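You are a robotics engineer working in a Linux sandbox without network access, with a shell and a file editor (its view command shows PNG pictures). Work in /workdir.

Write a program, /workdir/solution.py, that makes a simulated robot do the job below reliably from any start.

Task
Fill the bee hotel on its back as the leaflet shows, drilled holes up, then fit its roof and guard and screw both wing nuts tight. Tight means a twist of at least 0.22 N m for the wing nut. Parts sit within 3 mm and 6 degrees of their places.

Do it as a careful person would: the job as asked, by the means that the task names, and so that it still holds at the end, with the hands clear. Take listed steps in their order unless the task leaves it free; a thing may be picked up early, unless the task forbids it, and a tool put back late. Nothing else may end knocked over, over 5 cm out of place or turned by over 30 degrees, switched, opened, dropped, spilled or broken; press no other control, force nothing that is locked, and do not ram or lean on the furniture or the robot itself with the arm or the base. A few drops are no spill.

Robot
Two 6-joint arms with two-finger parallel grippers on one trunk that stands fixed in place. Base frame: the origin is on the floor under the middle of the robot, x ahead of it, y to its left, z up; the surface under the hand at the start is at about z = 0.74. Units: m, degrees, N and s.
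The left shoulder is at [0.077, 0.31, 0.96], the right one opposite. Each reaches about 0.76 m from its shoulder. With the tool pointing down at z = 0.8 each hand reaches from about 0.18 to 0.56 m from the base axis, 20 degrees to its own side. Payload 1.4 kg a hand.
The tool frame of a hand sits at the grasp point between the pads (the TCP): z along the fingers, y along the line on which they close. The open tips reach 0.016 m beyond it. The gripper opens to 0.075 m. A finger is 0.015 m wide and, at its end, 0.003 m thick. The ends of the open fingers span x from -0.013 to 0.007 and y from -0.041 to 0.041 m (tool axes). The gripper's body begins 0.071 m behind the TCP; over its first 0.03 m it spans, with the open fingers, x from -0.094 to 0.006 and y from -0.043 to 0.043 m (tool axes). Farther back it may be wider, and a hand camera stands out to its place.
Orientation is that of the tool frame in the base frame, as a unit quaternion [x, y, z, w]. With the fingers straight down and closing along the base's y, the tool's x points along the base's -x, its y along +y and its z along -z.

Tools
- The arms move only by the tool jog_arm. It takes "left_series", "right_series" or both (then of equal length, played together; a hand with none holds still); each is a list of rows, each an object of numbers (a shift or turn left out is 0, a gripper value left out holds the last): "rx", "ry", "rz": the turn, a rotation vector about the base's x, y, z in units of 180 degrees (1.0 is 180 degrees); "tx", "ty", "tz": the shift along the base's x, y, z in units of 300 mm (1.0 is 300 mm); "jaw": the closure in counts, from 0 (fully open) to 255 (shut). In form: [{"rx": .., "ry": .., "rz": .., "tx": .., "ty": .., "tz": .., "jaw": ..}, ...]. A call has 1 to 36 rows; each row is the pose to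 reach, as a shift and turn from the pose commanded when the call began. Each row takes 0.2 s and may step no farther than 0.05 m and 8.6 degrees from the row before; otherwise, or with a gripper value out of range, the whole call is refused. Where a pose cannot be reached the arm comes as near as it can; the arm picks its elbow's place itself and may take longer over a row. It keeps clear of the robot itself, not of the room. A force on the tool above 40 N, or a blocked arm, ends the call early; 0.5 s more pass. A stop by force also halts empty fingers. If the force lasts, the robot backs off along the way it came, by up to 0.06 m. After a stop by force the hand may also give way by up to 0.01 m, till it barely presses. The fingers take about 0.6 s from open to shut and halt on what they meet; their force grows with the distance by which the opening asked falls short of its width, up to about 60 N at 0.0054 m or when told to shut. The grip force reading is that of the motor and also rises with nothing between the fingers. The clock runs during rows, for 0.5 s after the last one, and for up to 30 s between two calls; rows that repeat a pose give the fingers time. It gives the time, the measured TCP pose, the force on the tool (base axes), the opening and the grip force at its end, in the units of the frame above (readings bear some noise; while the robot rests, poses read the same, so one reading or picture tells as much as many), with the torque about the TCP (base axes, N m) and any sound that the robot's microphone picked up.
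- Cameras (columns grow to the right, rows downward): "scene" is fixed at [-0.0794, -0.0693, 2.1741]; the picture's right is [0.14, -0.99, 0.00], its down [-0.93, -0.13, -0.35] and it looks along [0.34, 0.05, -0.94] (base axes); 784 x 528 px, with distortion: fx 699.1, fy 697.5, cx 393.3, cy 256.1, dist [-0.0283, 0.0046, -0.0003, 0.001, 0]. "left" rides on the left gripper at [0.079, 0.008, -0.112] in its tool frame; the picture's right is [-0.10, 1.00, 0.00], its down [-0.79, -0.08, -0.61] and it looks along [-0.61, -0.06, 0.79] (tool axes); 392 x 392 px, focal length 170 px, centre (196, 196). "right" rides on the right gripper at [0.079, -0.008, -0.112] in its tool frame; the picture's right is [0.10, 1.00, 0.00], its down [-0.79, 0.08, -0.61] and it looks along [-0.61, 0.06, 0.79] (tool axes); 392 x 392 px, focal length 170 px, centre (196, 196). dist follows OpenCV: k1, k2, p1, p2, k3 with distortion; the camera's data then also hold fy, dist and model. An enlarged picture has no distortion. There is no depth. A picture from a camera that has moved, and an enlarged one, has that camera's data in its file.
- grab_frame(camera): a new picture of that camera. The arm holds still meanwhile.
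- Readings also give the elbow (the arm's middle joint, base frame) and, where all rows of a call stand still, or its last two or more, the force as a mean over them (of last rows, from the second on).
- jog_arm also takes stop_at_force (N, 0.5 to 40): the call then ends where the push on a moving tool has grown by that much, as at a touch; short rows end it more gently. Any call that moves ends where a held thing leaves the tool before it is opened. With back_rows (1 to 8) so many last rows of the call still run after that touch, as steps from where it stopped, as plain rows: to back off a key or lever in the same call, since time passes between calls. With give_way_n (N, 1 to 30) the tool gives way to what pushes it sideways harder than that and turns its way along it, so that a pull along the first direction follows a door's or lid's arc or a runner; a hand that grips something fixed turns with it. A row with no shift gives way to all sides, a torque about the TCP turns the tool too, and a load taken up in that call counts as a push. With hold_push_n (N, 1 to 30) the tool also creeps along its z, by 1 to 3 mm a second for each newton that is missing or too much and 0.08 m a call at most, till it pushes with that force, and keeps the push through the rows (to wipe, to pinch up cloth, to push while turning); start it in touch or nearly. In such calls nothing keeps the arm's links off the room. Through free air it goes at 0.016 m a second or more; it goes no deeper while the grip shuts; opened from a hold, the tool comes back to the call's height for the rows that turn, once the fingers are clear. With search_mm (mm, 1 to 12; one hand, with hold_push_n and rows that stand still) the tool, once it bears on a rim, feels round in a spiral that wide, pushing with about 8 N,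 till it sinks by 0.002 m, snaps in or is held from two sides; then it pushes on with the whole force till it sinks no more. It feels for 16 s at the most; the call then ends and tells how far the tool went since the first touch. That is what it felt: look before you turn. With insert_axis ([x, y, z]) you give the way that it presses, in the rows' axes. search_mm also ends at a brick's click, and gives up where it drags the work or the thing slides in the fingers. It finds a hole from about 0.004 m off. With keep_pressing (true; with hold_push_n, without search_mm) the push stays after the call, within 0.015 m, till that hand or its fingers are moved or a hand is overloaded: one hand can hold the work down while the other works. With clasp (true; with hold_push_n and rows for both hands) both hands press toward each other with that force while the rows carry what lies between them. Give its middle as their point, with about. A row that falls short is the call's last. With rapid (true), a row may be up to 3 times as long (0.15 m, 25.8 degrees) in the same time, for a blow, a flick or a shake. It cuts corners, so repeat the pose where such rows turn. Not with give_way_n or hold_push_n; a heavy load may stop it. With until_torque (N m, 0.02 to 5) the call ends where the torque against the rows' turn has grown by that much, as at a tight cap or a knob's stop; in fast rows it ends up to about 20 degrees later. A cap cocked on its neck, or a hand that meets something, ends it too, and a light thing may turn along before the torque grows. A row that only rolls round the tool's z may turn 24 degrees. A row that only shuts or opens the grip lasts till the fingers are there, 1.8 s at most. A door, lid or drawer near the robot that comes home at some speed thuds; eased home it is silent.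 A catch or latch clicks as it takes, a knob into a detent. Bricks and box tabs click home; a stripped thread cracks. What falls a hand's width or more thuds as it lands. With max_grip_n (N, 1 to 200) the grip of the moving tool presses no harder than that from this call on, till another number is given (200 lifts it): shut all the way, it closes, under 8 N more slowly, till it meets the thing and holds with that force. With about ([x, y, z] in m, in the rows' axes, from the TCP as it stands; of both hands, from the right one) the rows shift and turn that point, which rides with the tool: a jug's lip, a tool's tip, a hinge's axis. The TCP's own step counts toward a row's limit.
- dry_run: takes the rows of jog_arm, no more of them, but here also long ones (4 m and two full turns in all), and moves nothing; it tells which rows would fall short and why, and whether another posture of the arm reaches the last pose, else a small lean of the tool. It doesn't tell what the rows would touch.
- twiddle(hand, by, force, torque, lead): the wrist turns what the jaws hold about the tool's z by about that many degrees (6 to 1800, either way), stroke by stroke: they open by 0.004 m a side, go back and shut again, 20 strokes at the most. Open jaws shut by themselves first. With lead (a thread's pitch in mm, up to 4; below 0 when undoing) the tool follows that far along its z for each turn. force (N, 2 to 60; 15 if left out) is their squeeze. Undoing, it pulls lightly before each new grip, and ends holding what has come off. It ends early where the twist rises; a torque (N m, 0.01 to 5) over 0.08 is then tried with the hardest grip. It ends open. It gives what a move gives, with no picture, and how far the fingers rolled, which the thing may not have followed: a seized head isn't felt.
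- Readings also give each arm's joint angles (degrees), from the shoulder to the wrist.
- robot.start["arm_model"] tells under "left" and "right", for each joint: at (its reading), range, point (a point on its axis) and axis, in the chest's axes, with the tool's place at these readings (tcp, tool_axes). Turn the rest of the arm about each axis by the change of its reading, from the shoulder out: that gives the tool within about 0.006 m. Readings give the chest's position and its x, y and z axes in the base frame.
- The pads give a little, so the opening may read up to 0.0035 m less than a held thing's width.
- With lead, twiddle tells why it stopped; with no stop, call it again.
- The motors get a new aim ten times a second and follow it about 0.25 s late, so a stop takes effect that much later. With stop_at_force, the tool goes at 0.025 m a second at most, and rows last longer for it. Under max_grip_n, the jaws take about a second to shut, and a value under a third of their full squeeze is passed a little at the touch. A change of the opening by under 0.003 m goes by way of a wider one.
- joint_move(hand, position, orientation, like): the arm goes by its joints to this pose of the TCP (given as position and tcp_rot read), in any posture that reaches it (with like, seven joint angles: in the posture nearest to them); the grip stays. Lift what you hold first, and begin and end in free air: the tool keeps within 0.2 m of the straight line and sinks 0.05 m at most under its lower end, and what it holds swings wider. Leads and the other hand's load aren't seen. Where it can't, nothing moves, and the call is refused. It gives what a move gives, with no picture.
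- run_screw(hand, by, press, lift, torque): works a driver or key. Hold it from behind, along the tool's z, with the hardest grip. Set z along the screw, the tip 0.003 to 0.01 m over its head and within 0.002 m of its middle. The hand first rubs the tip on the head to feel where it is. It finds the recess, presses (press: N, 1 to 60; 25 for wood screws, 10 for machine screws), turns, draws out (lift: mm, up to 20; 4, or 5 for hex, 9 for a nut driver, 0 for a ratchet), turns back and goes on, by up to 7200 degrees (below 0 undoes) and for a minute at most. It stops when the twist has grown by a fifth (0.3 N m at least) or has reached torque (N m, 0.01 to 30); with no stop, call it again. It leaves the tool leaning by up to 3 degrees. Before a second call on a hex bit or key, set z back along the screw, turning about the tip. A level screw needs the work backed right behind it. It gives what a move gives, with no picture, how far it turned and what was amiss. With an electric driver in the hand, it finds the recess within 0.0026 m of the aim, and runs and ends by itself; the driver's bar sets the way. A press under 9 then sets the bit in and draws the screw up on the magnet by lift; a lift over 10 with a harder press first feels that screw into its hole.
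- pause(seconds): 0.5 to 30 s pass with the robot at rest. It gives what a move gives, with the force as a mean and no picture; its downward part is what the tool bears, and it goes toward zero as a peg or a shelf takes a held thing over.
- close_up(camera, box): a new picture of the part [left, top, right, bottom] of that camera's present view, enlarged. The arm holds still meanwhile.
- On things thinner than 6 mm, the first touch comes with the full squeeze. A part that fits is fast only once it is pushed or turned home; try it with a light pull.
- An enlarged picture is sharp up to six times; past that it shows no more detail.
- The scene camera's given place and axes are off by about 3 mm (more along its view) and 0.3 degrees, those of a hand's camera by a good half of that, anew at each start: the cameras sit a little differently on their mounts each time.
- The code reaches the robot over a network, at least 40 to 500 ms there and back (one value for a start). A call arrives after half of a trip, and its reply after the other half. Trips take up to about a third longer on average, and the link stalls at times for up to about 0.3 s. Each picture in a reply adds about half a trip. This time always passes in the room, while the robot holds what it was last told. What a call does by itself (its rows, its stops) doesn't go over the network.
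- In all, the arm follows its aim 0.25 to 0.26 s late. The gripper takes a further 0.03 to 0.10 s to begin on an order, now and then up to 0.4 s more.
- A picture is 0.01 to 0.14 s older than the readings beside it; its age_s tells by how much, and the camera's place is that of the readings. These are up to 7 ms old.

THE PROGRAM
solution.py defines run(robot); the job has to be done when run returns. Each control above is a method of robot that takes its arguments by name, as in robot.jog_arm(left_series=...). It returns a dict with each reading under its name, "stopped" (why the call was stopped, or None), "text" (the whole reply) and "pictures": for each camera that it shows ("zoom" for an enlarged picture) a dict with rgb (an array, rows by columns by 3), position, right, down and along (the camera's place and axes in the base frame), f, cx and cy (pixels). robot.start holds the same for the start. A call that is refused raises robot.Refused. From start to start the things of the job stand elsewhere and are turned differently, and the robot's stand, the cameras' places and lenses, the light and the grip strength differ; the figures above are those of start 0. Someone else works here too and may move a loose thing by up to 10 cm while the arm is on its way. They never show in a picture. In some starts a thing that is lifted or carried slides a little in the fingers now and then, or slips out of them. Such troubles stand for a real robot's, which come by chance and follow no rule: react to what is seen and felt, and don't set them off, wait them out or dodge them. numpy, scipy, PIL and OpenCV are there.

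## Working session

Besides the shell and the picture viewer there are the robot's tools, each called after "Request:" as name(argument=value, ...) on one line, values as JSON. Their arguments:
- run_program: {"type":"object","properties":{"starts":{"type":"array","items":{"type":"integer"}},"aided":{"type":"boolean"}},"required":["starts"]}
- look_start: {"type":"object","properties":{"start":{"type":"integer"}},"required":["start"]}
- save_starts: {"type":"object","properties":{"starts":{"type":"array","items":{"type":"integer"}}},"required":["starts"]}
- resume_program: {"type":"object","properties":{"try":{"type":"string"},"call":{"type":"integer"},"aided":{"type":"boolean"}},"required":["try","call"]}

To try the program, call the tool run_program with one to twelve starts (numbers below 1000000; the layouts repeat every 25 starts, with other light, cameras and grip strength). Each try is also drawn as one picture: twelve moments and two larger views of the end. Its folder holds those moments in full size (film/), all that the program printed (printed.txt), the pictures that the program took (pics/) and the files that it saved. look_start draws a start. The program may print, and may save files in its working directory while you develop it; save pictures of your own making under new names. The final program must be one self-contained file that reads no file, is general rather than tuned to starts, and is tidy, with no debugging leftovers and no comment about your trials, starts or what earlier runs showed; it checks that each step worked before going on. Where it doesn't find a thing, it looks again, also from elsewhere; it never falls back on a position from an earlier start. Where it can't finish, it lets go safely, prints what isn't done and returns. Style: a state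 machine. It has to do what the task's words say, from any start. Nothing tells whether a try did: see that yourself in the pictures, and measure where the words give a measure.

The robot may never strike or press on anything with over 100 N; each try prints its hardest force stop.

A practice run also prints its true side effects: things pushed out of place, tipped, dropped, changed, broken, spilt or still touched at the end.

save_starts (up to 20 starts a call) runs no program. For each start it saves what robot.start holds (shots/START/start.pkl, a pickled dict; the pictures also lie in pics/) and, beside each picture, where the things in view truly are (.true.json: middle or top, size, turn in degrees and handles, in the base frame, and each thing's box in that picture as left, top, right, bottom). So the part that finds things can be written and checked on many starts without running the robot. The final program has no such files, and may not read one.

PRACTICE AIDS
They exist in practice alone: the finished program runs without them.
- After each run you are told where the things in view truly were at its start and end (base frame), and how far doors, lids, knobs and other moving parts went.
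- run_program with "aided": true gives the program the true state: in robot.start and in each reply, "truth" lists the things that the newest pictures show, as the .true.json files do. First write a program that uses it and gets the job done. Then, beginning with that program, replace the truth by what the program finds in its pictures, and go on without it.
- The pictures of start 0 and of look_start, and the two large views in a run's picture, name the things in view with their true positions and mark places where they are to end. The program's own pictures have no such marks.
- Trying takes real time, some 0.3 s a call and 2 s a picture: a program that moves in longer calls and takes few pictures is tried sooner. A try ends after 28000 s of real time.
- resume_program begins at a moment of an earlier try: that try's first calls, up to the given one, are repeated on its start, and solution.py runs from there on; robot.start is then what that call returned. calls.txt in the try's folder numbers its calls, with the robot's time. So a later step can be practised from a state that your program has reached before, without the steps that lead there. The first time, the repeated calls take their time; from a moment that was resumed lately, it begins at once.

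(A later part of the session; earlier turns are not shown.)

```bash
cd /workdir; cat src/things.py | sed -n 1,140p; cat exp/replay.py; cat exp/t62.py; cat exp/t63.py; cat exp/lg.py
```

```text
from shape import *

TABLE, TRAY = 0.74, 0.748
LENGTH = 0.058
RIM, FLOOR, PEG_TOP, STUD_TOP, STUD_X = 0.072, 0.012, 0.038, 0.094, 0.0786
CANE_PEGS = [(-0.0365 + i * 0.0212, -0.031 + j * 0.0135) for j in (1, -1) for i in (1, 0, -1)]
TUBE_PEGS = [(0.0365 + i * 0.016, 0.031 + j * 0.01325) for j in (1, -1) for i in (1, -1)]
LUG_TOP, SEPARATOR_TOP = 0.0587, 0.032
GUARD_PLATE = 0.007
TRAY_HALF = (0.16, 0.15)
TABLE_FRONT, TABLE_LEFT, TABLE_RIGHT = -0.207, 0.368, -0.962


def case_shape():
    s = Shape(0.005)
    outer, inner, groove, half = (0.085, 0.074), (0.0691, 0.0583), (0.0741, 0.0632), 0.0046
    s.box(-outer[0], outer[0], -outer[1], outer[1], 0, FLOOR, False)
    for a in (-1, 1):
        s.box(a * groove[0], a * outer[0], -outer[1], outer[1], 0, RIM, False)
        s.box(-outer[0], outer[0], a * groove[1], a * outer[1], 0, RIM, False)
        for b in (-1, 1):
            s.box(a * inner[0], a * outer[0], b * half, b * outer[1], 0, RIM, False)
            s.box(a * half, a * outer[0], b * inner[1], b * outer[1], 0, RIM, False)
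            s.path([(a * x, b * y) for x, y in ((groove[0], 0), (groove[0], half), (inner[0], half), inner,
                                                (half, inner[1]), (half, groove[1]), (0, groove[1]))], RIM)
            s.line((a * outer[0], b * outer[1], 0), (a * outer[0], b * outer[1], RIM))
            s.line((a * inner[0], b * half, FLOOR), (a * inner[0], b * half, RIM))
            s.line((a * half, b * inner[1], FLOOR), (a * half, b * inner[1], RIM))
        s.cylinder(a * STUD_X, 0, 0.0029, RIM, STUD_TOP)
        s.prism([(a * 0.017, 0.074), (a * 0.027, 0.074), (a * 0.028, 0.083), (a * 0.0117, 0.083)], 0, LUG_TOP, False)
    for pegs, radius in ((CANE_PEGS, 0.0047), (TUBE_PEGS, 0.0082)):
        for x, y in pegs:
            s.cylinder(x, y, radius, FLOOR, PEG_TOP - 0.0008)
            s.ring(x, y, PEG_TOP, radius - 0.0009)
    s.box(0.0353, 0.0377, -inner[1], -0.005, FLOOR, SEPARATOR_TOP, False)
    for z in (0, RIM):
        s.path([(a * outer[0], b * outer[1]) for a, b in ((1, 1), (-1, 1), (-1, -1), (1, -1), (1, 1))], z)
    return s


def divider_shape(half, notch_up):
    s, t, n = Shape(), 0.0039, 0.0047
    edge, root, back = (LENGTH, LENGTH - 0.0292, 0) if notch_up else (0, 0.0292, LENGTH)
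    outline = [(-half, back), (half, back), (half, edge), (n, edge), (n, root), (-n, root), (-n, edge), (-half, edge)]
    s.plate(outline, t)
    s.box(-half, half, -t, t, root, back, False)
    for a in (-1, 1):
        s.box(a * n, a * half, -t, t, 0, LENGTH, False)
    return s


def pipe_shape(radius, bore):
    s = Shape(0.003)
    s.cylinder(0, 0, radius, 0, LENGTH)
    for z, inward in ((0, 0.0005), (LENGTH, -0.0005)):
        s.ring(0, 0, z + inward, radius - 0.0002)
        s.ring(0, 0, z, bore)
    return s


def block_shape():
    s = Shape()
    s.box(-0.0144, 0.0144, -0.0254, 0.0254, 0, LENGTH)
    return s


def log_shape():
    s = Shape()
    s.cylinder(0, 0, 0.025, 0, LENGTH)
    for z in (0.0003, LENGTH - 0.0003):
        s.ring(0, 0, z, 0.0248)
    return s


ROOF_FOOT, ROOF_APEX, ROOF_BOARD, ROOF_TOP, TONGUE_FOOT = 0.0868, 0.0461, 0.0092, 0.0865, 0.0057


def roof_shape():
    s = Shape(0.005)
    s.prism([(-ROOF_FOOT, 0), (ROOF_FOOT, 0), (0, ROOF_APEX)], 0, 0.06)
    s.prism([(-0.0103, 0), (-0.0157, -0.009), (0.0157, -0.009), (0.0103, 0)], TONGUE_FOOT, 0.06)
    out = unit([ROOF_APEX, ROOF_FOOT])
    end = vec(0.0983, ROOF_APEX * (1 - 0.0983 / ROOF_FOOT))
    for a in (-1, 1):
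        s.prism([(0, ROOF_APEX), end * (a, 1), (end + out * ROOF_BOARD) * (a, 1),
                 (0, ROOF_APEX + ROOF_BOARD / out[1])], 0, ROOF_TOP)
    return s


def guard_shape():
    s = Shape(0.005)
    outer, inner, bar = (0.0868, 0.0719), (0.0712, 0.0602), 0.009
    for z in (0, GUARD_PLATE):
        s.path([(a * outer[0], b * outer[1]) for a, b in ((1, 1), (-1, 1), (-1, -1), (1, -1), (1, 1))], z)
        for b in (-1, 1):
            s.path([(a * inner[0], b * y) for a, y in ((1, bar), (-1, bar), (-1, inner[1]), (1, inner[1]), (1, bar))], z)
    for a in (-1, 1):
        s.box(a * inner[0], a * outer[0], -outer[1], outer[1], 0, GUARD_PLATE, False)
        s.box(-outer[0], outer[0], a * inner[1], a * outer[1], 0, GUARD_PLATE, False)
        s.ring(a * STUD_X, 0, GUARD_PLATE, 0.0035)
    s.box(-outer[0], outer[0], -bar, bar, 0, GUARD_PLATE, False)
    s.box(-0.0287, 0.0287, -0.0056, 0.0056, GUARD_PLATE, 0.0223)
    return s


def nut_shape():
    s = Shape(0.002)
    s.cylinder(0, 0, 0.0072, 0, 0.0115)
    for z in (0, 0.0115):
        s.ring(0, 0, z, 0.0071)
        s.ring(0, 0, z, 0.0036)
    for a in (-1, 1):
        wing = [(a * x, z) for x, z in ((0.0072, 0.0028), (0.0119, 0.0043), (0.0177, 0.0127), (0.0162, 0.0203),
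                                        (0.0114, 0.0203), (0.0072, 0.0115))]
        s.plate(wing, 0.0016)
        s.solid([(x, y, z) for x, z in wing for y in (-0.0016, 0.0016)])
    return s


def tray_shape():
    s = Shape(0.006)
    s.box(-TRAY_HALF[0], TRAY_HALF[0], -TRAY_HALF[1], TRAY_HALF[1], 0, TRAY - TABLE)
    for x, radius, row in ((-0.119, 0.004, np.arange(-0.121, 0.12, 0.048)), (-0.053, 0.007, np.arange(-0.063, 0.12, 0.058))):
        for y in row:
            s.cylinder(x, y, radius, 0.008, 0.018)
            s.ring(x, y, 0.018, radius)
    for x in (0.08, 0.135):
        for y in (0.01, 0.09):
            s.box(x - 0.011, x + 0.011, y - 0.009, y + 0.009, 0.008, 0.018, False)
    s.path([(0.25, TABLE_LEFT), (TABLE_FRONT, TABLE_LEFT), (TABLE_FRONT, -0.3)], 0)
    return s


def board_shape():
    s = Shape(0.006)
    s.box(-TRAY_HALF[0], TRAY_HALF[0], -TRAY_HALF[1], TRAY_HALF[1], 0, TRAY - TABLE)
    for y in (-0.047, 0.113):
        s.box(-0.103, -0.001, y - 0.005, y + 0.005, 0.008, 0.017)
    for x in (-0.103, -0.025):
        s.cylinder(x, -0.113, 0.002, 0.008, 0.018)
from devrun import *
import devrun
from ana import sheet
np.set_printoptions(precision=1,suppress=True,linewidth=200)
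class Replay:
    class Refused(Exception): pass
    def __init__(s,name,n):
        f=open('/workdir/runs/%s/calls.pkl'%name,'rb'); s.C=[]
        while True:
            try: s.C.append(pickle.load(f))
            except Exception: break
        s.start=s.C[0][2]; s.C=[c for c in s.C if c[0]!='note']; s.base=min(int(x[:4]) for x in os.listdir('/workdir/runs/%s/st'%name)); s.n=n
    def __getattr__(s,name):
        def call(**kw):
            c=s.C[s.n-s.base]; s.n+=1
            assert c[0]==name,(name,c[0],s.n); return c[2]
        return call
def state(name,n):
    G.robot=Replay(name,n); G.job=load_state(name,n); upgrade(G.job); G.log=sys.stdout; G.pics=False; return G.job
def seek(j,n):
    """bring the arms' readings to just before call n (1-based)"""
    R=G.robot
    for k in range(R.n,n-1):
        c=R.C[k-R.base]
        if 'left_position' in c[2]:
            for a in j.crew.arms:
                if c[0]!='jog_arm' or a.side+'_series' in c[1]: lg,G.log=G.log,None; a.read(c[2]); G.log=lg
    R.n=n-1
from replay import *
j=state('032_start100',685); w=j.world
for t in w.loose(LOG): print(where(t), w.offset(t,j.places[0])*1000, t.T[2,2], (inv(w.one(CASE).T)@t.T)[:3,3]*1000)
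print(j.places[0].T[:3,3]*1000)
from replay import *
import re
for path in sorted(glob.glob('/workdir/runs/03[12]_start*/log.txt')):
    L=open(path).read().split('\n'); name=path.split('/')[-2]
    ks=[i for i,l in enumerate(L) if re.match(r'VERIFY \d+ .*#14$',l)]
    if not ks: continue
    i=ks[-1]; n=int(L[i].split()[1]); low=[l for l in L[:i] if l.startswith('    lower')][-1]; pl=[l for l in L[:i] if l.startswith('    plan')][-1]
    j=state(name,n); G.log=open('/dev/null','w'); arm=j.crew.active; R=G.robot
    k=n+1
    while R.C[k-1-R.base][0]=='jog_arm': k+=1
    seek(j,k); j.scout.see_hotel(arm); part=j.thing
    view=arm.look(part.middle,.12); others=j.world.solids(part); c=j.world.one(CASE).T
    fits=[fit_edges([view],part.shape,shifted(part.T,c[:3,0]*x),spread(.003,.0005,.3,1),.003,others) for x in (-.006,-.003,0,.003,.006)]
    f=max(fits,key=lambda f:f.quality)
    g=inv(c)@arm.T
    print(name,'q%.2f'%f.quality,c[:3,:3].T@(f.middle-part.middle)*1000,'closing %.0f'%wrap(heading(g[:,1]),180),'lean %.0f'%lean_of(arm.T),low[14:90])
import sys,re
run=sys.argv[1]; a=int(sys.argv[2]) if len(sys.argv)>2 else 0; b=int(sys.argv[3]) if len(sys.argv)>3 else 9999; full=len(sys.argv)>4
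n=0; out=[]
for l in open('/workdir/runs/%s/log.txt'%run):
    l=l.rstrip(); m=re.match(r'([A-Z]+) (\d+) t(\d+)',l)
    if m:
        n=int(m[2])
        if a<=n<=b and m[1] not in ('INSPECT','PICK','VERIFY','CARRY') or full and a<=n<=b: out.append('%s %s t%s'%m.groups())
        continue
    if not a<=n<=b: continue
    l=re.sub(r'\s+',' ',l).replace('[ ','[').replace('-0. ','0 ').replace('. ',' ').replace('.]',']')
    if not full:
        l=re.sub(r' sag .*','',l); l=re.sub(r'(hotel \d+ q\S+) \[.*?\]',r'\1',l)
        if l.startswith(' plan') and out and any(o[:18]==l[:18] for o in out[-2:]): out=[o for k,o in enumerate(out) if not(k>=len(out)-2 and o[:18]==l[:18])]
    out.append(l[:260] if 'found' not in l else (l if full else ' found .. '+l[l.index('missing'):]))
s=''
for o in out: s+=('\n' if o[0]!=' ' or o.startswith((' plan',' SETB',' lower',' tight')) else ' |')+o.strip()
print(s)
```

```bash
cd /workdir
for s in 40 104; do echo == $s; grep -h "lower" runs/032_start$s/log.txt | cut -c1-200; done; echo; for s in 38 42 45 101 102 103 105 107 100; do echo == $s; awk '/^CARRY .*#15$/{f=1} /#16$/{f=0} f&&/lower|plan/' runs/032_start$s/log.txt | cut -c1-420; done
```

```text
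== 40
    lower 374 goal 0 ok (0.6 1.2 75) (0.3 0.5 59) w(-0.8 -0.9 55) (-0.4 0.0 54) (-0.5 -0.2 30) (-0.8 -0.7 10) (-0.7 -0.2 0)
    lower 407 goal 0 ok (0.0 0.4 50) (-0.3 -0.2 30) (-0.4 0.1 8) (-0.1 0.8 0)
    lower 440 goal 16 ok (1.5 -0.1 52) (0.5 -0.1 30) (-0.1 0.6 23) w(-1.9 0.5 22) (-1.0 0.6 20) (-1.7 0.8 17)
    lower 475 goal 16 ok (-1.0 0.6 56) (-1.1 -0.2 34) (-1.2 -0.1 23) w(-1.4 -0.9 24) (-1.0 -0.9 20) (-0.9 -0.9 20)
    lower 509 goal 16 ok (1.1 -1.5 50) (0.9 0.7 28) (0.9 0.2 18) (1.1 0.5 18)
    lower 537 goal 19 ok (0.6 -0.5 53) (0.4 -0.5 30) (0.8 0.8 18)
    lower 588 goal 16 ok (0.0 -0.4 50) (-2.2 0.5 28) (-0.9 1.0 15) (-0.8 0.2 14)
    lower 637 goal 19 ok (-0.6 -0.6 52) (-0.6 -0.0 31) (-0.7 -0.1 18)
    lower 687 goal 19 STUCK (-4.3 -8.1 39) (-3.2 -6.6 24) (-2.4 -6.6 24) w(-2.4 -3.3 23) (-2.4 -2.9 23) w(-1.5 -2.2 23) (-1.7 -2.0 23) w(-1.1 -1.6 23) (-0.9 -1.1 23) w(-3.2 -0.5 23) (-2.9 -0.2 23) (-4
    lower 724 goal 19 ok (-7.0 -9.8 38) (-5.2 -6.4 24) (-6.8 -3.5 23) w(-5.5 -1.6 23) (-6.2 -1.3 22)
    lower 910 goal 19 STUCK (1.2 1.4 56) (4.3 2.3 36) (6.8 1.9 36) w(2.9 -1.0 36) (6.8 -1.6 35) w(3.2 2.0 33) (7.2 1.6 32) w(3.4 2.5 32) (7.1 1.5 31) w(4.0 1.8 32) (6.9 1.6 32) (0.2 -0.8 70)
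    lower 941 goal 19 STUCK (-3.2 -2.4 47) (-0.2 1.5 34) (-0.5 2.5 33) w(1.4 1.5 32) (-0.4 3.8 32) w(3.3 1.1 32) (1.1 3.8 32) w(4.3 2.0 32) (2.5 3.8 32) w(3.0 2.4 33) (1.7 3.5 32) (-2.3 -3.4 70)
    lower 1002 goal 19 STUCK (-3.6 -7.7 44) (9.2 5.9 35) (12.2 9.4 32) w(9.8 4.9 35) (11.5 6.6 32) w(11.4 6.2 33) (13.1 8.2 31) w(12.5 7.8 31) (13.9 8.5 30) w(14.0 7.5 31) (14.8 9.3 29) (-4.6 -10.1 53
    lower 1029 goal 19 STUCK (-1.9 -3.2 49) (1.6 2.3 38) (5.7 7.7 34) w(4.3 4.2 35) (7.8 8.4 32) w(8.3 2.6 33) (9.7 6.1 30) w(7.9 2.3 27) (8.9 2.8 26) w(9.5 2.6 23) (10.2 2.9 24) (-1.5 -2.6 70)
    lower 1094 goal 19 STUCK (-5.7 -8.1 43) (-1.7 0.7 36) (-0.5 8.3 31) w(2.1 5.9 31) (0.7 8.0 31) w(2.8 5.6 32) (0.3 8.4 30) w(0.3 5.8 30) (-0.3 9.0 30) w(0.1 7.2 31) (-0.6 8.2 30) (-8.7 -10.7 52)
    lower 1144 goal 19 STUCK (-1.5 -3.1 45) (2.8 4.7 34) (2.9 4.9 33) w(2.4 4.3 34) (3.4 5.2 33) w(5.4 4.4 34) (5.6 4.8 33) w(4.0 3.8 33) (4.0 4.2 33) w(4.4 3.8 34) (4.1 5.4 32) (-1.5 -0.4 74)
    lower 1189 goal 19 STUCK (-1.8 -5.7 47) (1.3 -0.6 33) (4.2 1.3 31) w(1.2 0.5 31) (4.0 0.2 31) w(3.3 0.5 32) (4.8 -0.0 31) w(3.3 -2.8 32) (3.8 -2.3 31) w(2.0 0.2 31) (3.5 0.4 31) (-0.9 -2.7 70)
    lower 1234 goal 19 STUCK (-1.2 -3.2 49) (2.6 3.7 36) (4.3 5.2 35) w(3.1 2.6 36) (6.2 5.8 33) w(6.8 2.7 35) (8.4 5.0 33) w(6.5 1.6 34) (8.5 3.3 33) w(6.2 2.8 35) (7.5 4.7 33) (-0.2 -4.0 66)
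    lower 1279 goal 19 STUCK (-3.9 -3.4 50) (1.0 4.1 36) (2.3 5.0 35) w(2.7 2.6 35) (4.9 5.9 32) w(5.6 3.1 34) (5.9 3.4 33) w(5.6 3.0 34) (6.3 4.2 32) w(6.0 3.8 34) (6.1 4.9 32) (-1.1 -3.1 69)
== 104
    lower 178 goal 0 ok (-0.1 0.4 73) (-0.6 0.4 59) w(-0.4 1.3 55) (-0.2 1.4 54) (-0.4 1.6 31) (-0.6 1.7 9) (0.1 1.8 -1)
    lower 211 goal 0 ok (-0.1 -0.4 54) (0.3 -0.5 32) (0.4 -0.3 10) (0.3 -0.3 -1)
    lower 243 goal 16 ok (-1.2 -0.2 52) (-1.6 -0.9 30) (-0.8 -0.2 19) (-0.0 -0.0 16)
    lower 272 goal 16 ok (-1.2 -0.8 52) (-0.6 0.1 31) (-0.8 0.0 19) (0.0 1.4 18)
    lower 303 goal 19 ok (0.3 0.4 52) (-0.6 -0.7 29) (0.2 0.2 18)
    lower 334 goal 19 ok (-1.3 -1.5 52) (0.2 0.1 32) (0.6 0.8 20)
    lower 364 goal 19 ok (1.0 -0.7 52) (0.8 -0.8 30) (0.7 -0.4 21)
    lower 394 goal 16 ok (-0.0 -0.2 52) (-0.3 -0.5 32) (0.1 0.1 19) (0.2 0.2 17)
    lower 422 goal 19 ok (-1.0 -0.5 50) (-1.4 -0.9 29) (-1.8 -1.3 23)
    lower 620 goal 19 STUCK (0.2 -0.8 53) (5.3 4.3 40) w(1.7 -0.5 36) (5.5 3.8 33) w(4.3 4.4 33) (5.3 5.5 32) w(5.5 5.2 33) (5.5 5.2 32) w(5.4 4.7 33) (6.5 5.8 32) w(5.3 4.8 34) (6.3 6.0 32) (0.2 0.9 
    lower 644 goal 16 STUCK (-0.3 -0.3 51) (2.3 3.0 35) (4.5 5.0 34) w(4.0 4.2 34) (6.5 6.0 32) w(5.4 5.3 34) (6.0 5.7 33) w(5.4 4.7 33) (6.7 4.9 33) w(5.1 4.8 34) (5.3 5.4 33) (-0.1 -0.3 70)
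    lower 681 goal 16 STUCK (-0.9 0.8 53) (1.8 3.7 35) (2.6 4.4 35) w(2.7 4.8 35) (3.5 4.8 34) w(3.9 3.8 35) (5.4 4.0 34) w(4.7 3.8 34) (5.1 4.5 34) w(4.5 3.7 35) (5.1 3.9 34) (-0.2 0.6 71)
    lower 705 goal 16 STUCK (0.5 0.5 55) (2.3 2.1 35) (4.8 4.8 32) w(3.0 3.8 33) (4.9 5.0 32) w(4.5 4.0 34) (5.0 4.8 32) w(4.0 2.8 34) (6.1 5.5 32) w(4.6 4.2 33) (5.5 5.5 32) (1.0 0.8 72)
    lower 749 goal 19 STUCK (-0.9 -0.3 53) (1.0 1.9 36) (2.9 3.6 34) w(4.3 2.5 34) (3.7 4.4 34) w(5.1 2.6 34) (3.7 4.3 33) w(6.1 1.9 34) (5.4 3.1 33) w(5.1 2.8 34) (3.4 4.7 33) (0.9 -0.0 72)
    lower 777 goal 16 STUCK (-1.8 -0.7 51) (0.3 1.1 35) (4.4 1.2 32) w(3.3 1.5 33) (4.9 1.5 32) w(4.4 1.3 33) (4.9 0.9 32) w(3.3 1.4 33) (5.2 1.0 32) w(3.3 1.7 32) (5.3 1.1 32) (0.8 -0.3 73)
    lower 821 goal 19 STUCK (-0.2 -1.0 52) (2.9 2.0 35) (4.6 3.8 33) w(5.6 2.5 34) (6.1 3.2 33) w(6.3 3.0 33) (7.6 3.9 32) w(7.2 3.4 33) (7.6 3.8 32) w(5.3 4.1 33) (5.4 4.3 33) (0.3 -1.1 70)
    lower 845 goal 19 STUCK (0.3 -0.2 51) (2.9 2.7 35) (4.0 3.9 33) w(5.0 4.3 33) (5.0 4.4 32) w(5.2 4.1 33) (5.7 4.1 32) w(5.8 3.9 33) (5.9 4.3 32) w(5.4 3.6 32) (5.7 4.7 32) (-1.5 0.3 70)
    lower 869 goal 19 STUCK (-0.5 -0.2 51) (2.6 3.2 34) (4.6 5.2 32) w(4.2 3.7 33) (4.6 3.8 32) w(5.1 4.4 33) (5.8 4.1 32) w(5.4 2.0 33) (5.2 2.3 33) w(5.1 4.3 33) (5.5 4.2 32) (0.9 0.2 71)
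    lower 913 goal 19 STUCK (-0.5 -0.1 54) (2.3 3.3 35) (3.2 4.2 34) w(3.1 4.5 34) (3.4 4.7 33) w(5.3 4.3 33) (6.2 5.3 32) w(5.6 4.1 32) (5.8 4.2 32) w(4.0 4.5 34) (4.1 4.4 33) (-0.9 0.4 69)
    lower 940 goal 19 STUCK (-0.3 0.1 56) (1.5 2.3 34) (2.3 2.1 32) w(3.4 1.6 32) (3.5 2.3 32) w(4.3 2.2 33) (3.8 1.7 32) w(4.1 1.1 33) (4.3 1.3 32) w(3.9 2.3 33) (3.6 2.2 32) (-1.1 -1.6 67)
    lower 984 goal 19 STUCK (-0.5 -0.9 52) (2.7 2.0 35) (3.6 4.2 33) w(6.0 1.0 33) (5.8 3.1 33) w(5.9 1.2 33) (5.6 3.8 32) w(5.1 1.7 33) (6.0 3.6 32) w(5.8 3.1 33) (4.7 5.1 32) (1.8 0.3 73)
    lower 1012 goal 16 STUCK (-0.1 0.7 54) (0.4 1.5 34) (3.1 1.6 32) w(2.1 1.2 32) (3.6 1.9 32) w(3.1 1.6 33) (4.7 1.4 32) w(2.9 2.2 32) (3.6 2.1 31) w(2.6 1.8 32) (4.5 1.9 31) (1.5 -0.6 71)

== 38
    plan r guard (0.416 -0.199 0.767) yaw 18 tilt 4 r0.37 lean 4 skew 0 gap 33 -> spot (0.45 -0.29) yaw 0 tilt 0 lean 0 cost 18.2 0.4s
    plan r guard (0.415 -0.200 0.767) yaw 18 tilt 4 r0.37 lean 4 skew 0 gap 33 -> spot (0.45 -0.29) yaw 0 tilt 0 lean 0 cost 18.2 0.4s
    plan r roof (0.368 -0.553 0.783) yaw 180 tilt 0 r0.40 lean 10 skew 0 gap 31 -> place lean 10 cost 1.8 0.1s
    plan r roof (0.367 -0.553 0.783) yaw -180 tilt 1 r0.40 lean 10 skew 0 gap 31 -> place lean 10 cost 1.8 0.1s
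    lower 806 goal -0 ok (0.6 -0.8 56) (0.2 -0.6 52) w(2.9 -0.2 52) (2.3 -0.2 52) w(1.4 -0.7 52) (1.6 -0.9 52) w(-0.1 -0.9 48) (0.1 -0.6 42) (-0.3 -0.5 24) (-0.2 -0.7 2) (-0.6 -0.4 -1)
== 42
    lower 687 goal -0 STUCK (-1.1 -0.9 65) w(-0.1 -2.3 65) (-1.3 -1.5 65) w(3.3 -0.8 56) (1.1 -0.3 56) (-1.1 0.4 53) w(1.6 1.2 53) (0.6 0.9 53) w(1.5 0.1 53) (0.6 -0.3 53) w(2.9 0.0 53) (0.7 -0.7 53) w(1.9 0.2 53) (0.5 -0.1 53) (0.7 0.3 74)
    lower 706 goal 0 ok (-2.2 -0.2 60) (-2.1 -0.0 48) (-2.0 -0.0 26) (-1.5 0.0 3) (-1.8 0.5 1)
== 45
    lower 689 goal 0 STUCK (-0.4 -0.4 57) (-1.2 -0.5 53) w(3.6 -1.3 53) (2.2 -1.8 52) w(1.4 -0.6 53) (1.4 -0.3 53) w(2.6 0.9 53) (1.8 0.9 52) w(2.2 0.2 53) (1.2 -0.1 53) (0.2 1.5 75)
    lower 714 goal 0 STUCK (-0.6 -0.8 64) w(4.4 -1.5 58) (1.3 0.7 57) (-0.0 1.7 53) w(1.7 -0.9 53) (0.1 -1.8 52) w(2.2 -0.9 54) (2.1 -0.6 53) w(2.2 -0.9 53) (1.6 -0.9 52) w(0.9 -1.4 52) (0.8 -1.1 52) (-0.7 1.3 76)
    lower 737 goal -0 STUCK (-0.6 -0.2 60) (-2.2 0.1 53) w(0.7 -1.3 53) (0.3 -0.9 53) w(0.2 -1.7 53) (0.0 -1.7 52) w(2.2 -0.7 53) (1.6 -0.7 53) w(0.4 -0.6 53) (0.1 0.2 53) (-1.3 1.2 74)
    lower 759 goal 0 ok (0.8 -0.7 57) (-0.5 0.6 52) w(2.7 -0.9 53) (1.5 -1.5 52) w(1.8 -1.4 53) (1.6 -0.9 52) w(0.2 -0.5 49) (0.4 -0.3 45) (-0.6 -0.9 24) (-0.9 -0.7 1) (-1.8 0.2 -1)
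== 101
    lower 727 goal 0 ok (-1.0 0.4 62) (-1.4 0.4 45) (-0.4 -0.0 23) (-2.0 0.6 2) (-1.9 0.6 -2)
== 102
    lower 770 goal -0 ok (0.7 -0.2 59) (-0.6 0.1 48) (0.1 -0.4 24) (-1.1 0.3 2) (-0.4 0.1 -0)
== 103
    lower 841 goal 0 ok (-1.6 -0.6 65) w(-1.4 3.6 61) (0.3 0.2 58) (0.1 0.3 52) w(2.1 1.3 53) (1.5 0.9 53) w(1.1 0.0 53) (0.4 0.1 52) w(-1.3 1.7 49) (-0.9 0.7 44) (-1.0 0.8 23) (-0.6 -0.3 1) (-0.5 -0.4 -1)
== 105
    lower 820 goal 0 STUCK (7.2 -1.7 66) w(-7.2 1.2 58) (-0.4 0.4 59) (0.3 0.2 54) w(-2.4 1.7 54) (-2.0 1.2 54) w(-3.0 1.2 54) (-2.3 0.4 54) w(-3.4 1.1 54) (-2.8 1.8 54) w(-2.5 1.5 54) (-2.3 1.4 54) (1.3 -0.8 78)
    lower 848 goal -0 STUCK (3.9 -1.3 66) w(-7.5 0.7 60) (0.4 -0.4 60) (0.2 -0.4 54) w(-2.5 1.9 54) (-1.9 1.6 54) w(-3.8 4.1 54) (-2.7 2.8 54) w(-4.6 1.6 54) (-3.8 1.6 54) w(-2.9 1.2 54) (-2.0 1.1 54) (0.4 0.8 76)
    lower 874 goal 0 STUCK (-0.9 0.4 58) (0.4 0.2 54) w(-3.5 2.0 54) (-3.2 1.5 54) w(-2.5 2.8 55) (-1.8 2.1 54) w(-3.7 2.1 54) (-2.9 2.1 54) w(-4.5 2.1 54) (-4.1 2.2 54) (0.3 0.3 78)
    lower 900 goal -0 STUCK (-0.1 0.4 56) (-0.0 0.5 54) w(-3.0 2.5 54) (-2.7 2.1 54) w(-3.1 4.7 54) (-2.7 3.4 54) w(-3.1 0.7 54) (-2.6 0.5 54) w(-3.4 2.8 54) (-2.2 2.3 54) (0.2 1.2 77)
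    plan r roof (0.342 -0.528 0.783) yaw -30 tilt 0 r0.36 lean 10 skew 0 gap 31 -> place lean 10 cost 1.9 0.0s
    plan r roof (0.343 -0.528 0.783) yaw -30 tilt 1 r0.36 lean 1 skew 0 gap 31 -> place lean 1 cost 1.9 0.0s
    lower 949 goal 0 ok (-1.0 0.6 63) w(-2.8 1.6 59) (-1.1 1.1 57) (-0.9 0.5 52) w(-0.8 -0.8 52) (-0.6 -0.6 52) w(0.5 1.9 52) (0.0 0.7 52) w(-1.1 2.1 52) (-0.4 1.6 52) w(0.0 1.5 48) (0.7 1.1 43) (1.0 0.8 23) (0.8 0.6 1) (1.1 0.6 -1)
== 107
    lower 658 goal -0 ok (1.0 -0.3 65) w(3.3 0.2 54) (3.6 0.4 54) (2.9 0.5 52) w(1.2 0.2 53) (1.3 0.0 52) w(1.5 -0.0 53) (1.6 0.0 52) w(1.8 0.7 52) (1.5 0.9 52) w(2.8 0.4 43) (2.1 0.7 43) (2.3 0.5 22) (2.4 0.4 -1) (2.5 0.4 -1)
== 100
```

```bash
cd /workdir/exp; timeout 500 python t63.py 2>&1 | cut -c1-170
```

```text
031_start12 q0.91 [-0.4  1.2  1.1] closing -0 lean 1 goal 19 ok (-1.1 -0.1 53) (-0.9 -0.5 31) (-1.4 0.2 15)
031_start14 q0.92 [-2.   0.7  0.9] closing 60 lean 5 goal 19 ok (-1.1 0.0 53) (-0.6 -0.3 31) (-1.0 0.5 16)
031_start16 q0.92 [ 1.1 -2.2  0.8] closing 30 lean 24 goal 19 ok (0.4 -0.7 50) (0.1 -0.3 29) (-0.0 -0.2 14)
031_start17 q0.92 [-0.5 -1.4  0.8] closing -45 lean 10 goal 19 ok (-0.5 -1.2 54) (0.1 -0.5 31) (-0.1 -0.3 17)
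031_start18 q0.96 [-0.4 -1.5  0.6] closing -30 lean 10 goal 19 ok (-0.1 -1.4 53) (-0.2 -1.4 31) (0.1 -1.2 15)
031_start19 q0.91 [-0.3  1.2  1. ] closing -30 lean 1 goal 19 ok (-0.4 0.9 53) (-0.2 0.7 30) (0.2 0.9 15)
031_start21 q0.91 [-1.1 -1.3  1.2] closing 30 lean 5 goal 19 ok (-0.8 -0.8 54) (-0.7 -1.0 32) (-0.6 -1.1 15)
031_start22 q0.93 [1.6 1.5 0.6] closing -30 lean 5 goal 19 ok (0.5 0.4 53) (0.3 -0.2 32) (1.3 0.7 15)
031_start23 q0.93 [ 1.1 -0.1  1.1] closing 30 lean 3 goal 19 ok (0.1 1.1 52) (1.2 0.6 28) (0.6 1.0 13)
032_start100 q0.70 [ 3.4 -1.8  0.5] closing -75 lean 15 goal 19 ok (1.4 1.4 55) (1.8 0.5 30) (2.0 0.3 19)
032_start101 q0.71 [ 0.1 -1.9  0.6] closing -75 lean 16 goal 19 ok (0.6 -1.4 52) (0.5 -2.1 29) (0.3 -1.2 18)
032_start102 q0.71 [ 0.4 -1.3 -0. ] closing 90 lean 5 goal 19 ok (1.8 -1.2 54) (1.0 -0.5 32) (1.0 -0.8 20)
032_start103 q0.94 [ 3.3 -1.1  0.8] closing -60 lean 9 goal 19 ok (1.0 -0.3 50) (1.2 -0.2 31) (0.8 -0.3 20)
032_start105 q0.97 [0.3 1.3 0.8] closing 15 lean 0 goal 19 ok (0.3 1.5 50) (0.2 0.9 30) (-0.1 -0.2 19)
032_start107 q0.96 [0.9 0.9 0.8] closing -15 lean 5 goal 19 ok (0.8 0.6 54) (0.9 0.9 32) (0.5 0.5 20)
032_start38 q0.97 [-1.6 -1.7  0.6] closing -30 lean 31 goal 19 ok (-0.1 -0.1 53) (-0.4 -1.3 31) (-0.3 0.3 19)
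032_start42 q0.95 [-0.6 -0.6  0.9] closing -15 lean 10 goal 19 ok (-1.4 -1.4 51) (-0.5 0.3 32) (-0.8 -0.2 19)
032_start45 q0.66 [ 0.4 -1.4 -0.4] closing 15 lean 0 goal 19 ok (0.1 -0.8 52) (0.6 -0.7 31) (0.1 -1.3 19)
```

```bash
cd /workdir; cat src/fit.py | sed -n 1,115p; sed -n 1,60p src/geom.py | grep -A2 "^def "; grep -A3 "^def " src/geom.py | sed -n 40,140p | grep -v "^--" | cut -c1-140
```

```text
from cam import *

EDGE_SHARING = 4


def spread(across, up, tilt, spin, axes=np.eye(3), pivot=np.zeros(3)):
    """How well a pose is known beforehand, as an information matrix.

    The figures are metres and degrees along the given axes, and hold for the point at `pivot` from its origin."""
    sigma = np.concatenate([np.broadcast_to(across, 2), [up], np.radians([*np.broadcast_to(tilt, 2), spin])])
    frame = np.kron(np.eye(2), axes)
    frame[3:, :3] = np.cross(pivot, axes.T).T
    return frame @ np.diag(sigma ** -2.0) @ frame.T


class Fit(Body):
    """A shape laid on its edges in pictures: `quality` is the share of them that were met, `seen` the share in view."""

    def __init__(self, shape, T, quality=0.0, seen=0.0, information=None):
        super().__init__(shape, T)
        self.quality, self.seen, self.information = quality, seen, information


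def visible_edges(view, body, others):
    """The body's edge points and directions that the picture can show, and their share of all that face the eye."""
    eye = body.local(view.eye)
    points, tangents = body.shape.edges(eye)
    facing = body.shape.entry(eye, points, -0.0003) >= 1
    sight = (points - eye) / np.linalg.norm(points - eye, axis=1)[:, None]
    facing &= np.abs((sight * tangents).sum(1)) < 0.97
    points, tangents = points[facing], tangents[facing]
    world = apply(body.T, points)
    shown = view.shows(world, others)
    return points[shown], tangents[shown], float(shown.mean())


def edge_peaks(view, uv, normals, reach):
    """Along each normal: the offsets of the sharp edges within reach, and how much each one counts."""
    steps = np.arange(-reach - 3, reach + 3.01, 0.5, dtype=np.float32)
    along = np.stack([normals[:, 1], -normals[:, 0]], 1)
    grid = (uv[:, None] + normals[:, None] * steps[None, :, None]).astype(np.float32)
    slopes = []
    for k in (-1.3, 1.3):
        line = cv2.remap(view.tone, grid + (k * along[:, None]).astype(np.float32), None, cv2.INTER_LINEAR,
                         borderMode=cv2.BORDER_REPLICATE)
        slopes.append(line[:, 2:] - line[:, :-2])
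    slope = np.sqrt(np.maximum((slopes[0] * slopes[1]).sum(2), 0))
    before, here, after = slope[:, 3:-5], slope[:, 4:-4], slope[:, 5:-3]
    sharp = np.maximum(here - 0.6 * np.minimum(slope[:, :-8], slope[:, 8:]), 0) * ((here >= after) & (here > before))
    offsets = steps[5:-5] + 0.25 * np.clip((before - after) / np.minimum(before - 2 * here + after, -1e-9), -1, 1)
    best = np.argsort(-sharp, axis=1)[:, :4]
    sharp = np.take_along_axis(sharp, best, 1)
    return np.take_along_axis(offsets, best, 1), sharp ** 2 / (sharp ** 2 + 0.014 ** 2) * (1 + np.minimum(sharp, 0.1) * 3)


def fit_edges(views, shape, guess, prior, reach, others=(), start=None, slack=0.0):
    """Move the shape from its guessed pose, by up to about `reach` metres, onto the edges in the pictures.

    `slack` is the distance, or for each picture one, by which it may be off to the side."""
    T, asides = guess if start is None else start, np.zeros(2 * len(views))
    belief = np.eye(6 + len(asides))
    belief[:6, :6] = prior
    for stage in (1.0, 0.5, 0.0):
        rows, offsets, weights, widths, seen = [], [], [], [], 0.0
        for k, (view, loose) in enumerate(zip(views, np.broadcast_to(slack, len(views)))):
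            points, tangents, share = visible_edges(view, Body(shape, T), others)
            seen = max(seen, share)
            if len(points) < 4:
                continue
            world = apply(T, points)
            uv, normals, pull = view.across(world, tangents @ T[:3, :3].T)
            scale = np.median(np.linalg.norm(pull, axis=1))
            finest = math.hypot(0.75, 0.25 * loose * scale)
            pixels = float(np.clip(stage * reach * scale, 3 * finest, 24))
            found = edge_peaks(view, uv + loose * scale * asides[2 * k:2 * k + 2], normals, round(pixels))
            own = np.zeros((len(uv), len(asides)))
            own[:, 2 * k:2 * k + 2] = loose * scale * normals
            rows.append(np.hstack([pull, np.cross(world - T[:3, 3], pull), own]))
            offsets.append(found[0])
            weights.append(found[1])
            widths.append(np.tile([pixels, finest], (len(uv), 1)))
        if not rows:
            return Fit(shape, T)
        rows, offsets, weights, widths = (np.concatenate(a) for a in (rows, offsets, weights, widths))
        step, back = np.zeros(len(belief)), np.append(difference(guess, T), -asides)
        for narrow in (0.6, 0.45, 0.3, 0.22, 0.15):
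            sigma = np.maximum(widths[:, 0] * narrow, widths[:, 1])
            votes = weights * np.exp(-0.5 * ((offsets - (rows @ step)[:, None]) / sigma[:, None]) ** 2)
            total = votes.sum(1)
            trust = total / (total + 0.25) / sigma ** 2 / EDGE_SHARING
            information = rows.T @ (rows * trust[:, None])
            target = (votes * offsets).sum(1) / (total + 1e-9)
            step = np.linalg.solve(information + belief, rows.T @ (trust * target) + belief @ back)
        T, asides = nudged(T, step[:6]), asides + step[6:]
    return Fit(shape, T, float(np.minimum(votes.max(1), 1).mean()), seen, information[:6, :6])


def sweep(view, body, others, reach):
    """The body's pose after the level shift, within reach, that lays its edges best on the picture's."""
    points, tangents, _ = visible_edges(view, body, others)
    if len(points) < 8:
        return body.T
    world = apply(body.T, points)
    uv, normals, pull = view.across(world, tangents @ body.T[:3, :3].T)
    step = max(reach / 12, 1.2 / np.median(np.linalg.norm(pull, axis=1)))
    steps = np.arange(-int(reach / step), int(reach / step) + 1) * step
    shifts = np.array([(x, y, 0) for x in steps for y in steps])
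    grid = view.project(world + shifts[:, None]).astype(np.float32)
    soft = cv2.GaussianBlur(view.tone, (0, 0), 0.5 * step * np.median(np.linalg.norm(pull, axis=1)))
    dx, dy = (cv2.remap(cv2.Sobel(soft, cv2.CV_32F, *order, scale=0.25), grid, None, cv2.INTER_LINEAR)
              for order in ((1, 0), (0, 1)))
    across = ((dx * normals[:, :1] + dy * normals[:, 1:]) ** 2).sum(2)
    total = (dx * dx + dy * dy).sum(2)
    score = ((2 * across - total) / (total + 0.03 ** 2)).mean(1) - 0.03 * (shifts ** 2).sum(1) / reach ** 2
    return shifted(body.T, shifts[np.argmax(score)])
def vec(*a):
    return np.array(a, float)

--
def unit(v):
    v = np.asarray(v, float)
    return v / max(np.linalg.norm(v), 1e-12)
--
def norm(v):
    return float(np.linalg.norm(v))

--
def cross(a, b):
    return np.array([a[1] * b[2] - a[2] * b[1], a[2] * b[0] - a[0] * b[2], a[0] * b[1] - a[1] * b[0]])

--
def wrap(angle, period=360.0):
    return (angle + period / 2) % period - period / 2

--
def excess(value, limit, scale):
    """A cost that is zero up to the limit and one at `scale` beyond it."""
    return (np.maximum(value - limit, 0) / scale) ** 2
--
def some(rows, most):
    return rows[np.linspace(0, len(rows) - 1, min(most, len(rows))).astype(int)]

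--
def rot(v):
    """Rotation matrix of a rotation vector in radians."""
    return cv2.Rodrigues(np.array(v, float))[0]
--
def turn(axis, degrees):
    return rot(unit(axis) * math.radians(degrees))

--
def rotvec(R):
    s = vec(R[2, 1] - R[1, 2], R[0, 2] - R[2, 0], R[1, 0] - R[0, 1]) / 2
    n, c = norm(s), (np.trace(R) - 1) / 2
--
def angle_between(a, b):
    return math.degrees(math.atan2(norm(cross(a, b)), float(np.dot(a, b))))

--
def heading(v):
    return math.degrees(math.atan2(v[1], v[0]))
def rotvec(R):
    s = vec(R[2, 1] - R[1, 2], R[0, 2] - R[2, 0], R[1, 0] - R[0, 1]) / 2
    n, c = norm(s), (np.trace(R) - 1) / 2
    if c < -0.99:
def angle_between(a, b):
    return math.degrees(math.atan2(norm(cross(a, b)), float(np.dot(a, b))))


def heading(v):
    return math.degrees(math.atan2(v[1], v[0]))


def pose(R=None, p=None):
    T = np.eye(4)
    if R is not None:
        T[:3, :3] = R
def inv(T):
    return pose(T[:3, :3].T, -T[:3, :3].T @ T[:3, 3])


def apply(T, points):
    return np.asarray(points, float) @ T[:3, :3].T + T[:3, 3]


def carried(poses, points):
    """The points as each of many poses places them."""
    return np.asarray(points, float) @ np.swapaxes(poses[..., :3, :3], -1, -2) + poses[..., None, :3, 3]

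def placed(T, spheres):
    return np.column_stack([apply(T, spheres[:, :3]), spheres[:, 3]])


def shifted(T, d):
    step = np.zeros((*np.shape(d)[:-1], 4, 4))
    step[..., :3, 3] = d
    return T + step
def turned(T, R, about):
    return pose(R @ T[:3, :3], about + R @ (T[:3, 3] - about))


def levelled(T, z):
    return pose(turn(Z, heading(T[:, 0])), (*T[:2, 3], z))


def nudged(T, d):
    """T shifted by d[:3] and turned about its own origin by d[3:], both in the outer frame."""
    return pose(rot(d[3:]) @ T[:3, :3], T[:3, 3] + d[:3])

def difference(A, B):
    """The nudge that takes B to A."""
    return np.concatenate([A[:3, 3] - B[:3, 3], rotvec(A[:3, :3] @ B[:3, :3].T)])

def between(A, B, s):
    return nudged(A, difference(B, A) * s)


def orthonormal(M):
    U, _, Vt = np.linalg.svd(M)
    return U @ Vt

def quat_matrix(q):
    x, y, z, w = unit(q)
    return np.array([[1 - 2 * (y * y + z * z), 2 * (x * y - z * w), 2 * (x * z + y * w)],
                     [2 * (x * y + z * w), 1 - 2 * (x * x + z * z), 2 * (y * z - x * w)],
def matrix_quat(R):
    v = rotvec(R)
    a = norm(v)
    return np.append(unit(v) * math.sin(a / 2), math.cos(a / 2))
def tool_axes(azimuth, lean, roll=0.0):
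    """Fingers lean by `lean` from straight down toward `azimuth`; `roll` turns the hand about them."""
    return turn(Z, azimuth) @ turn(Y, -lean) @ turn(Z, roll) @ DOWN
```

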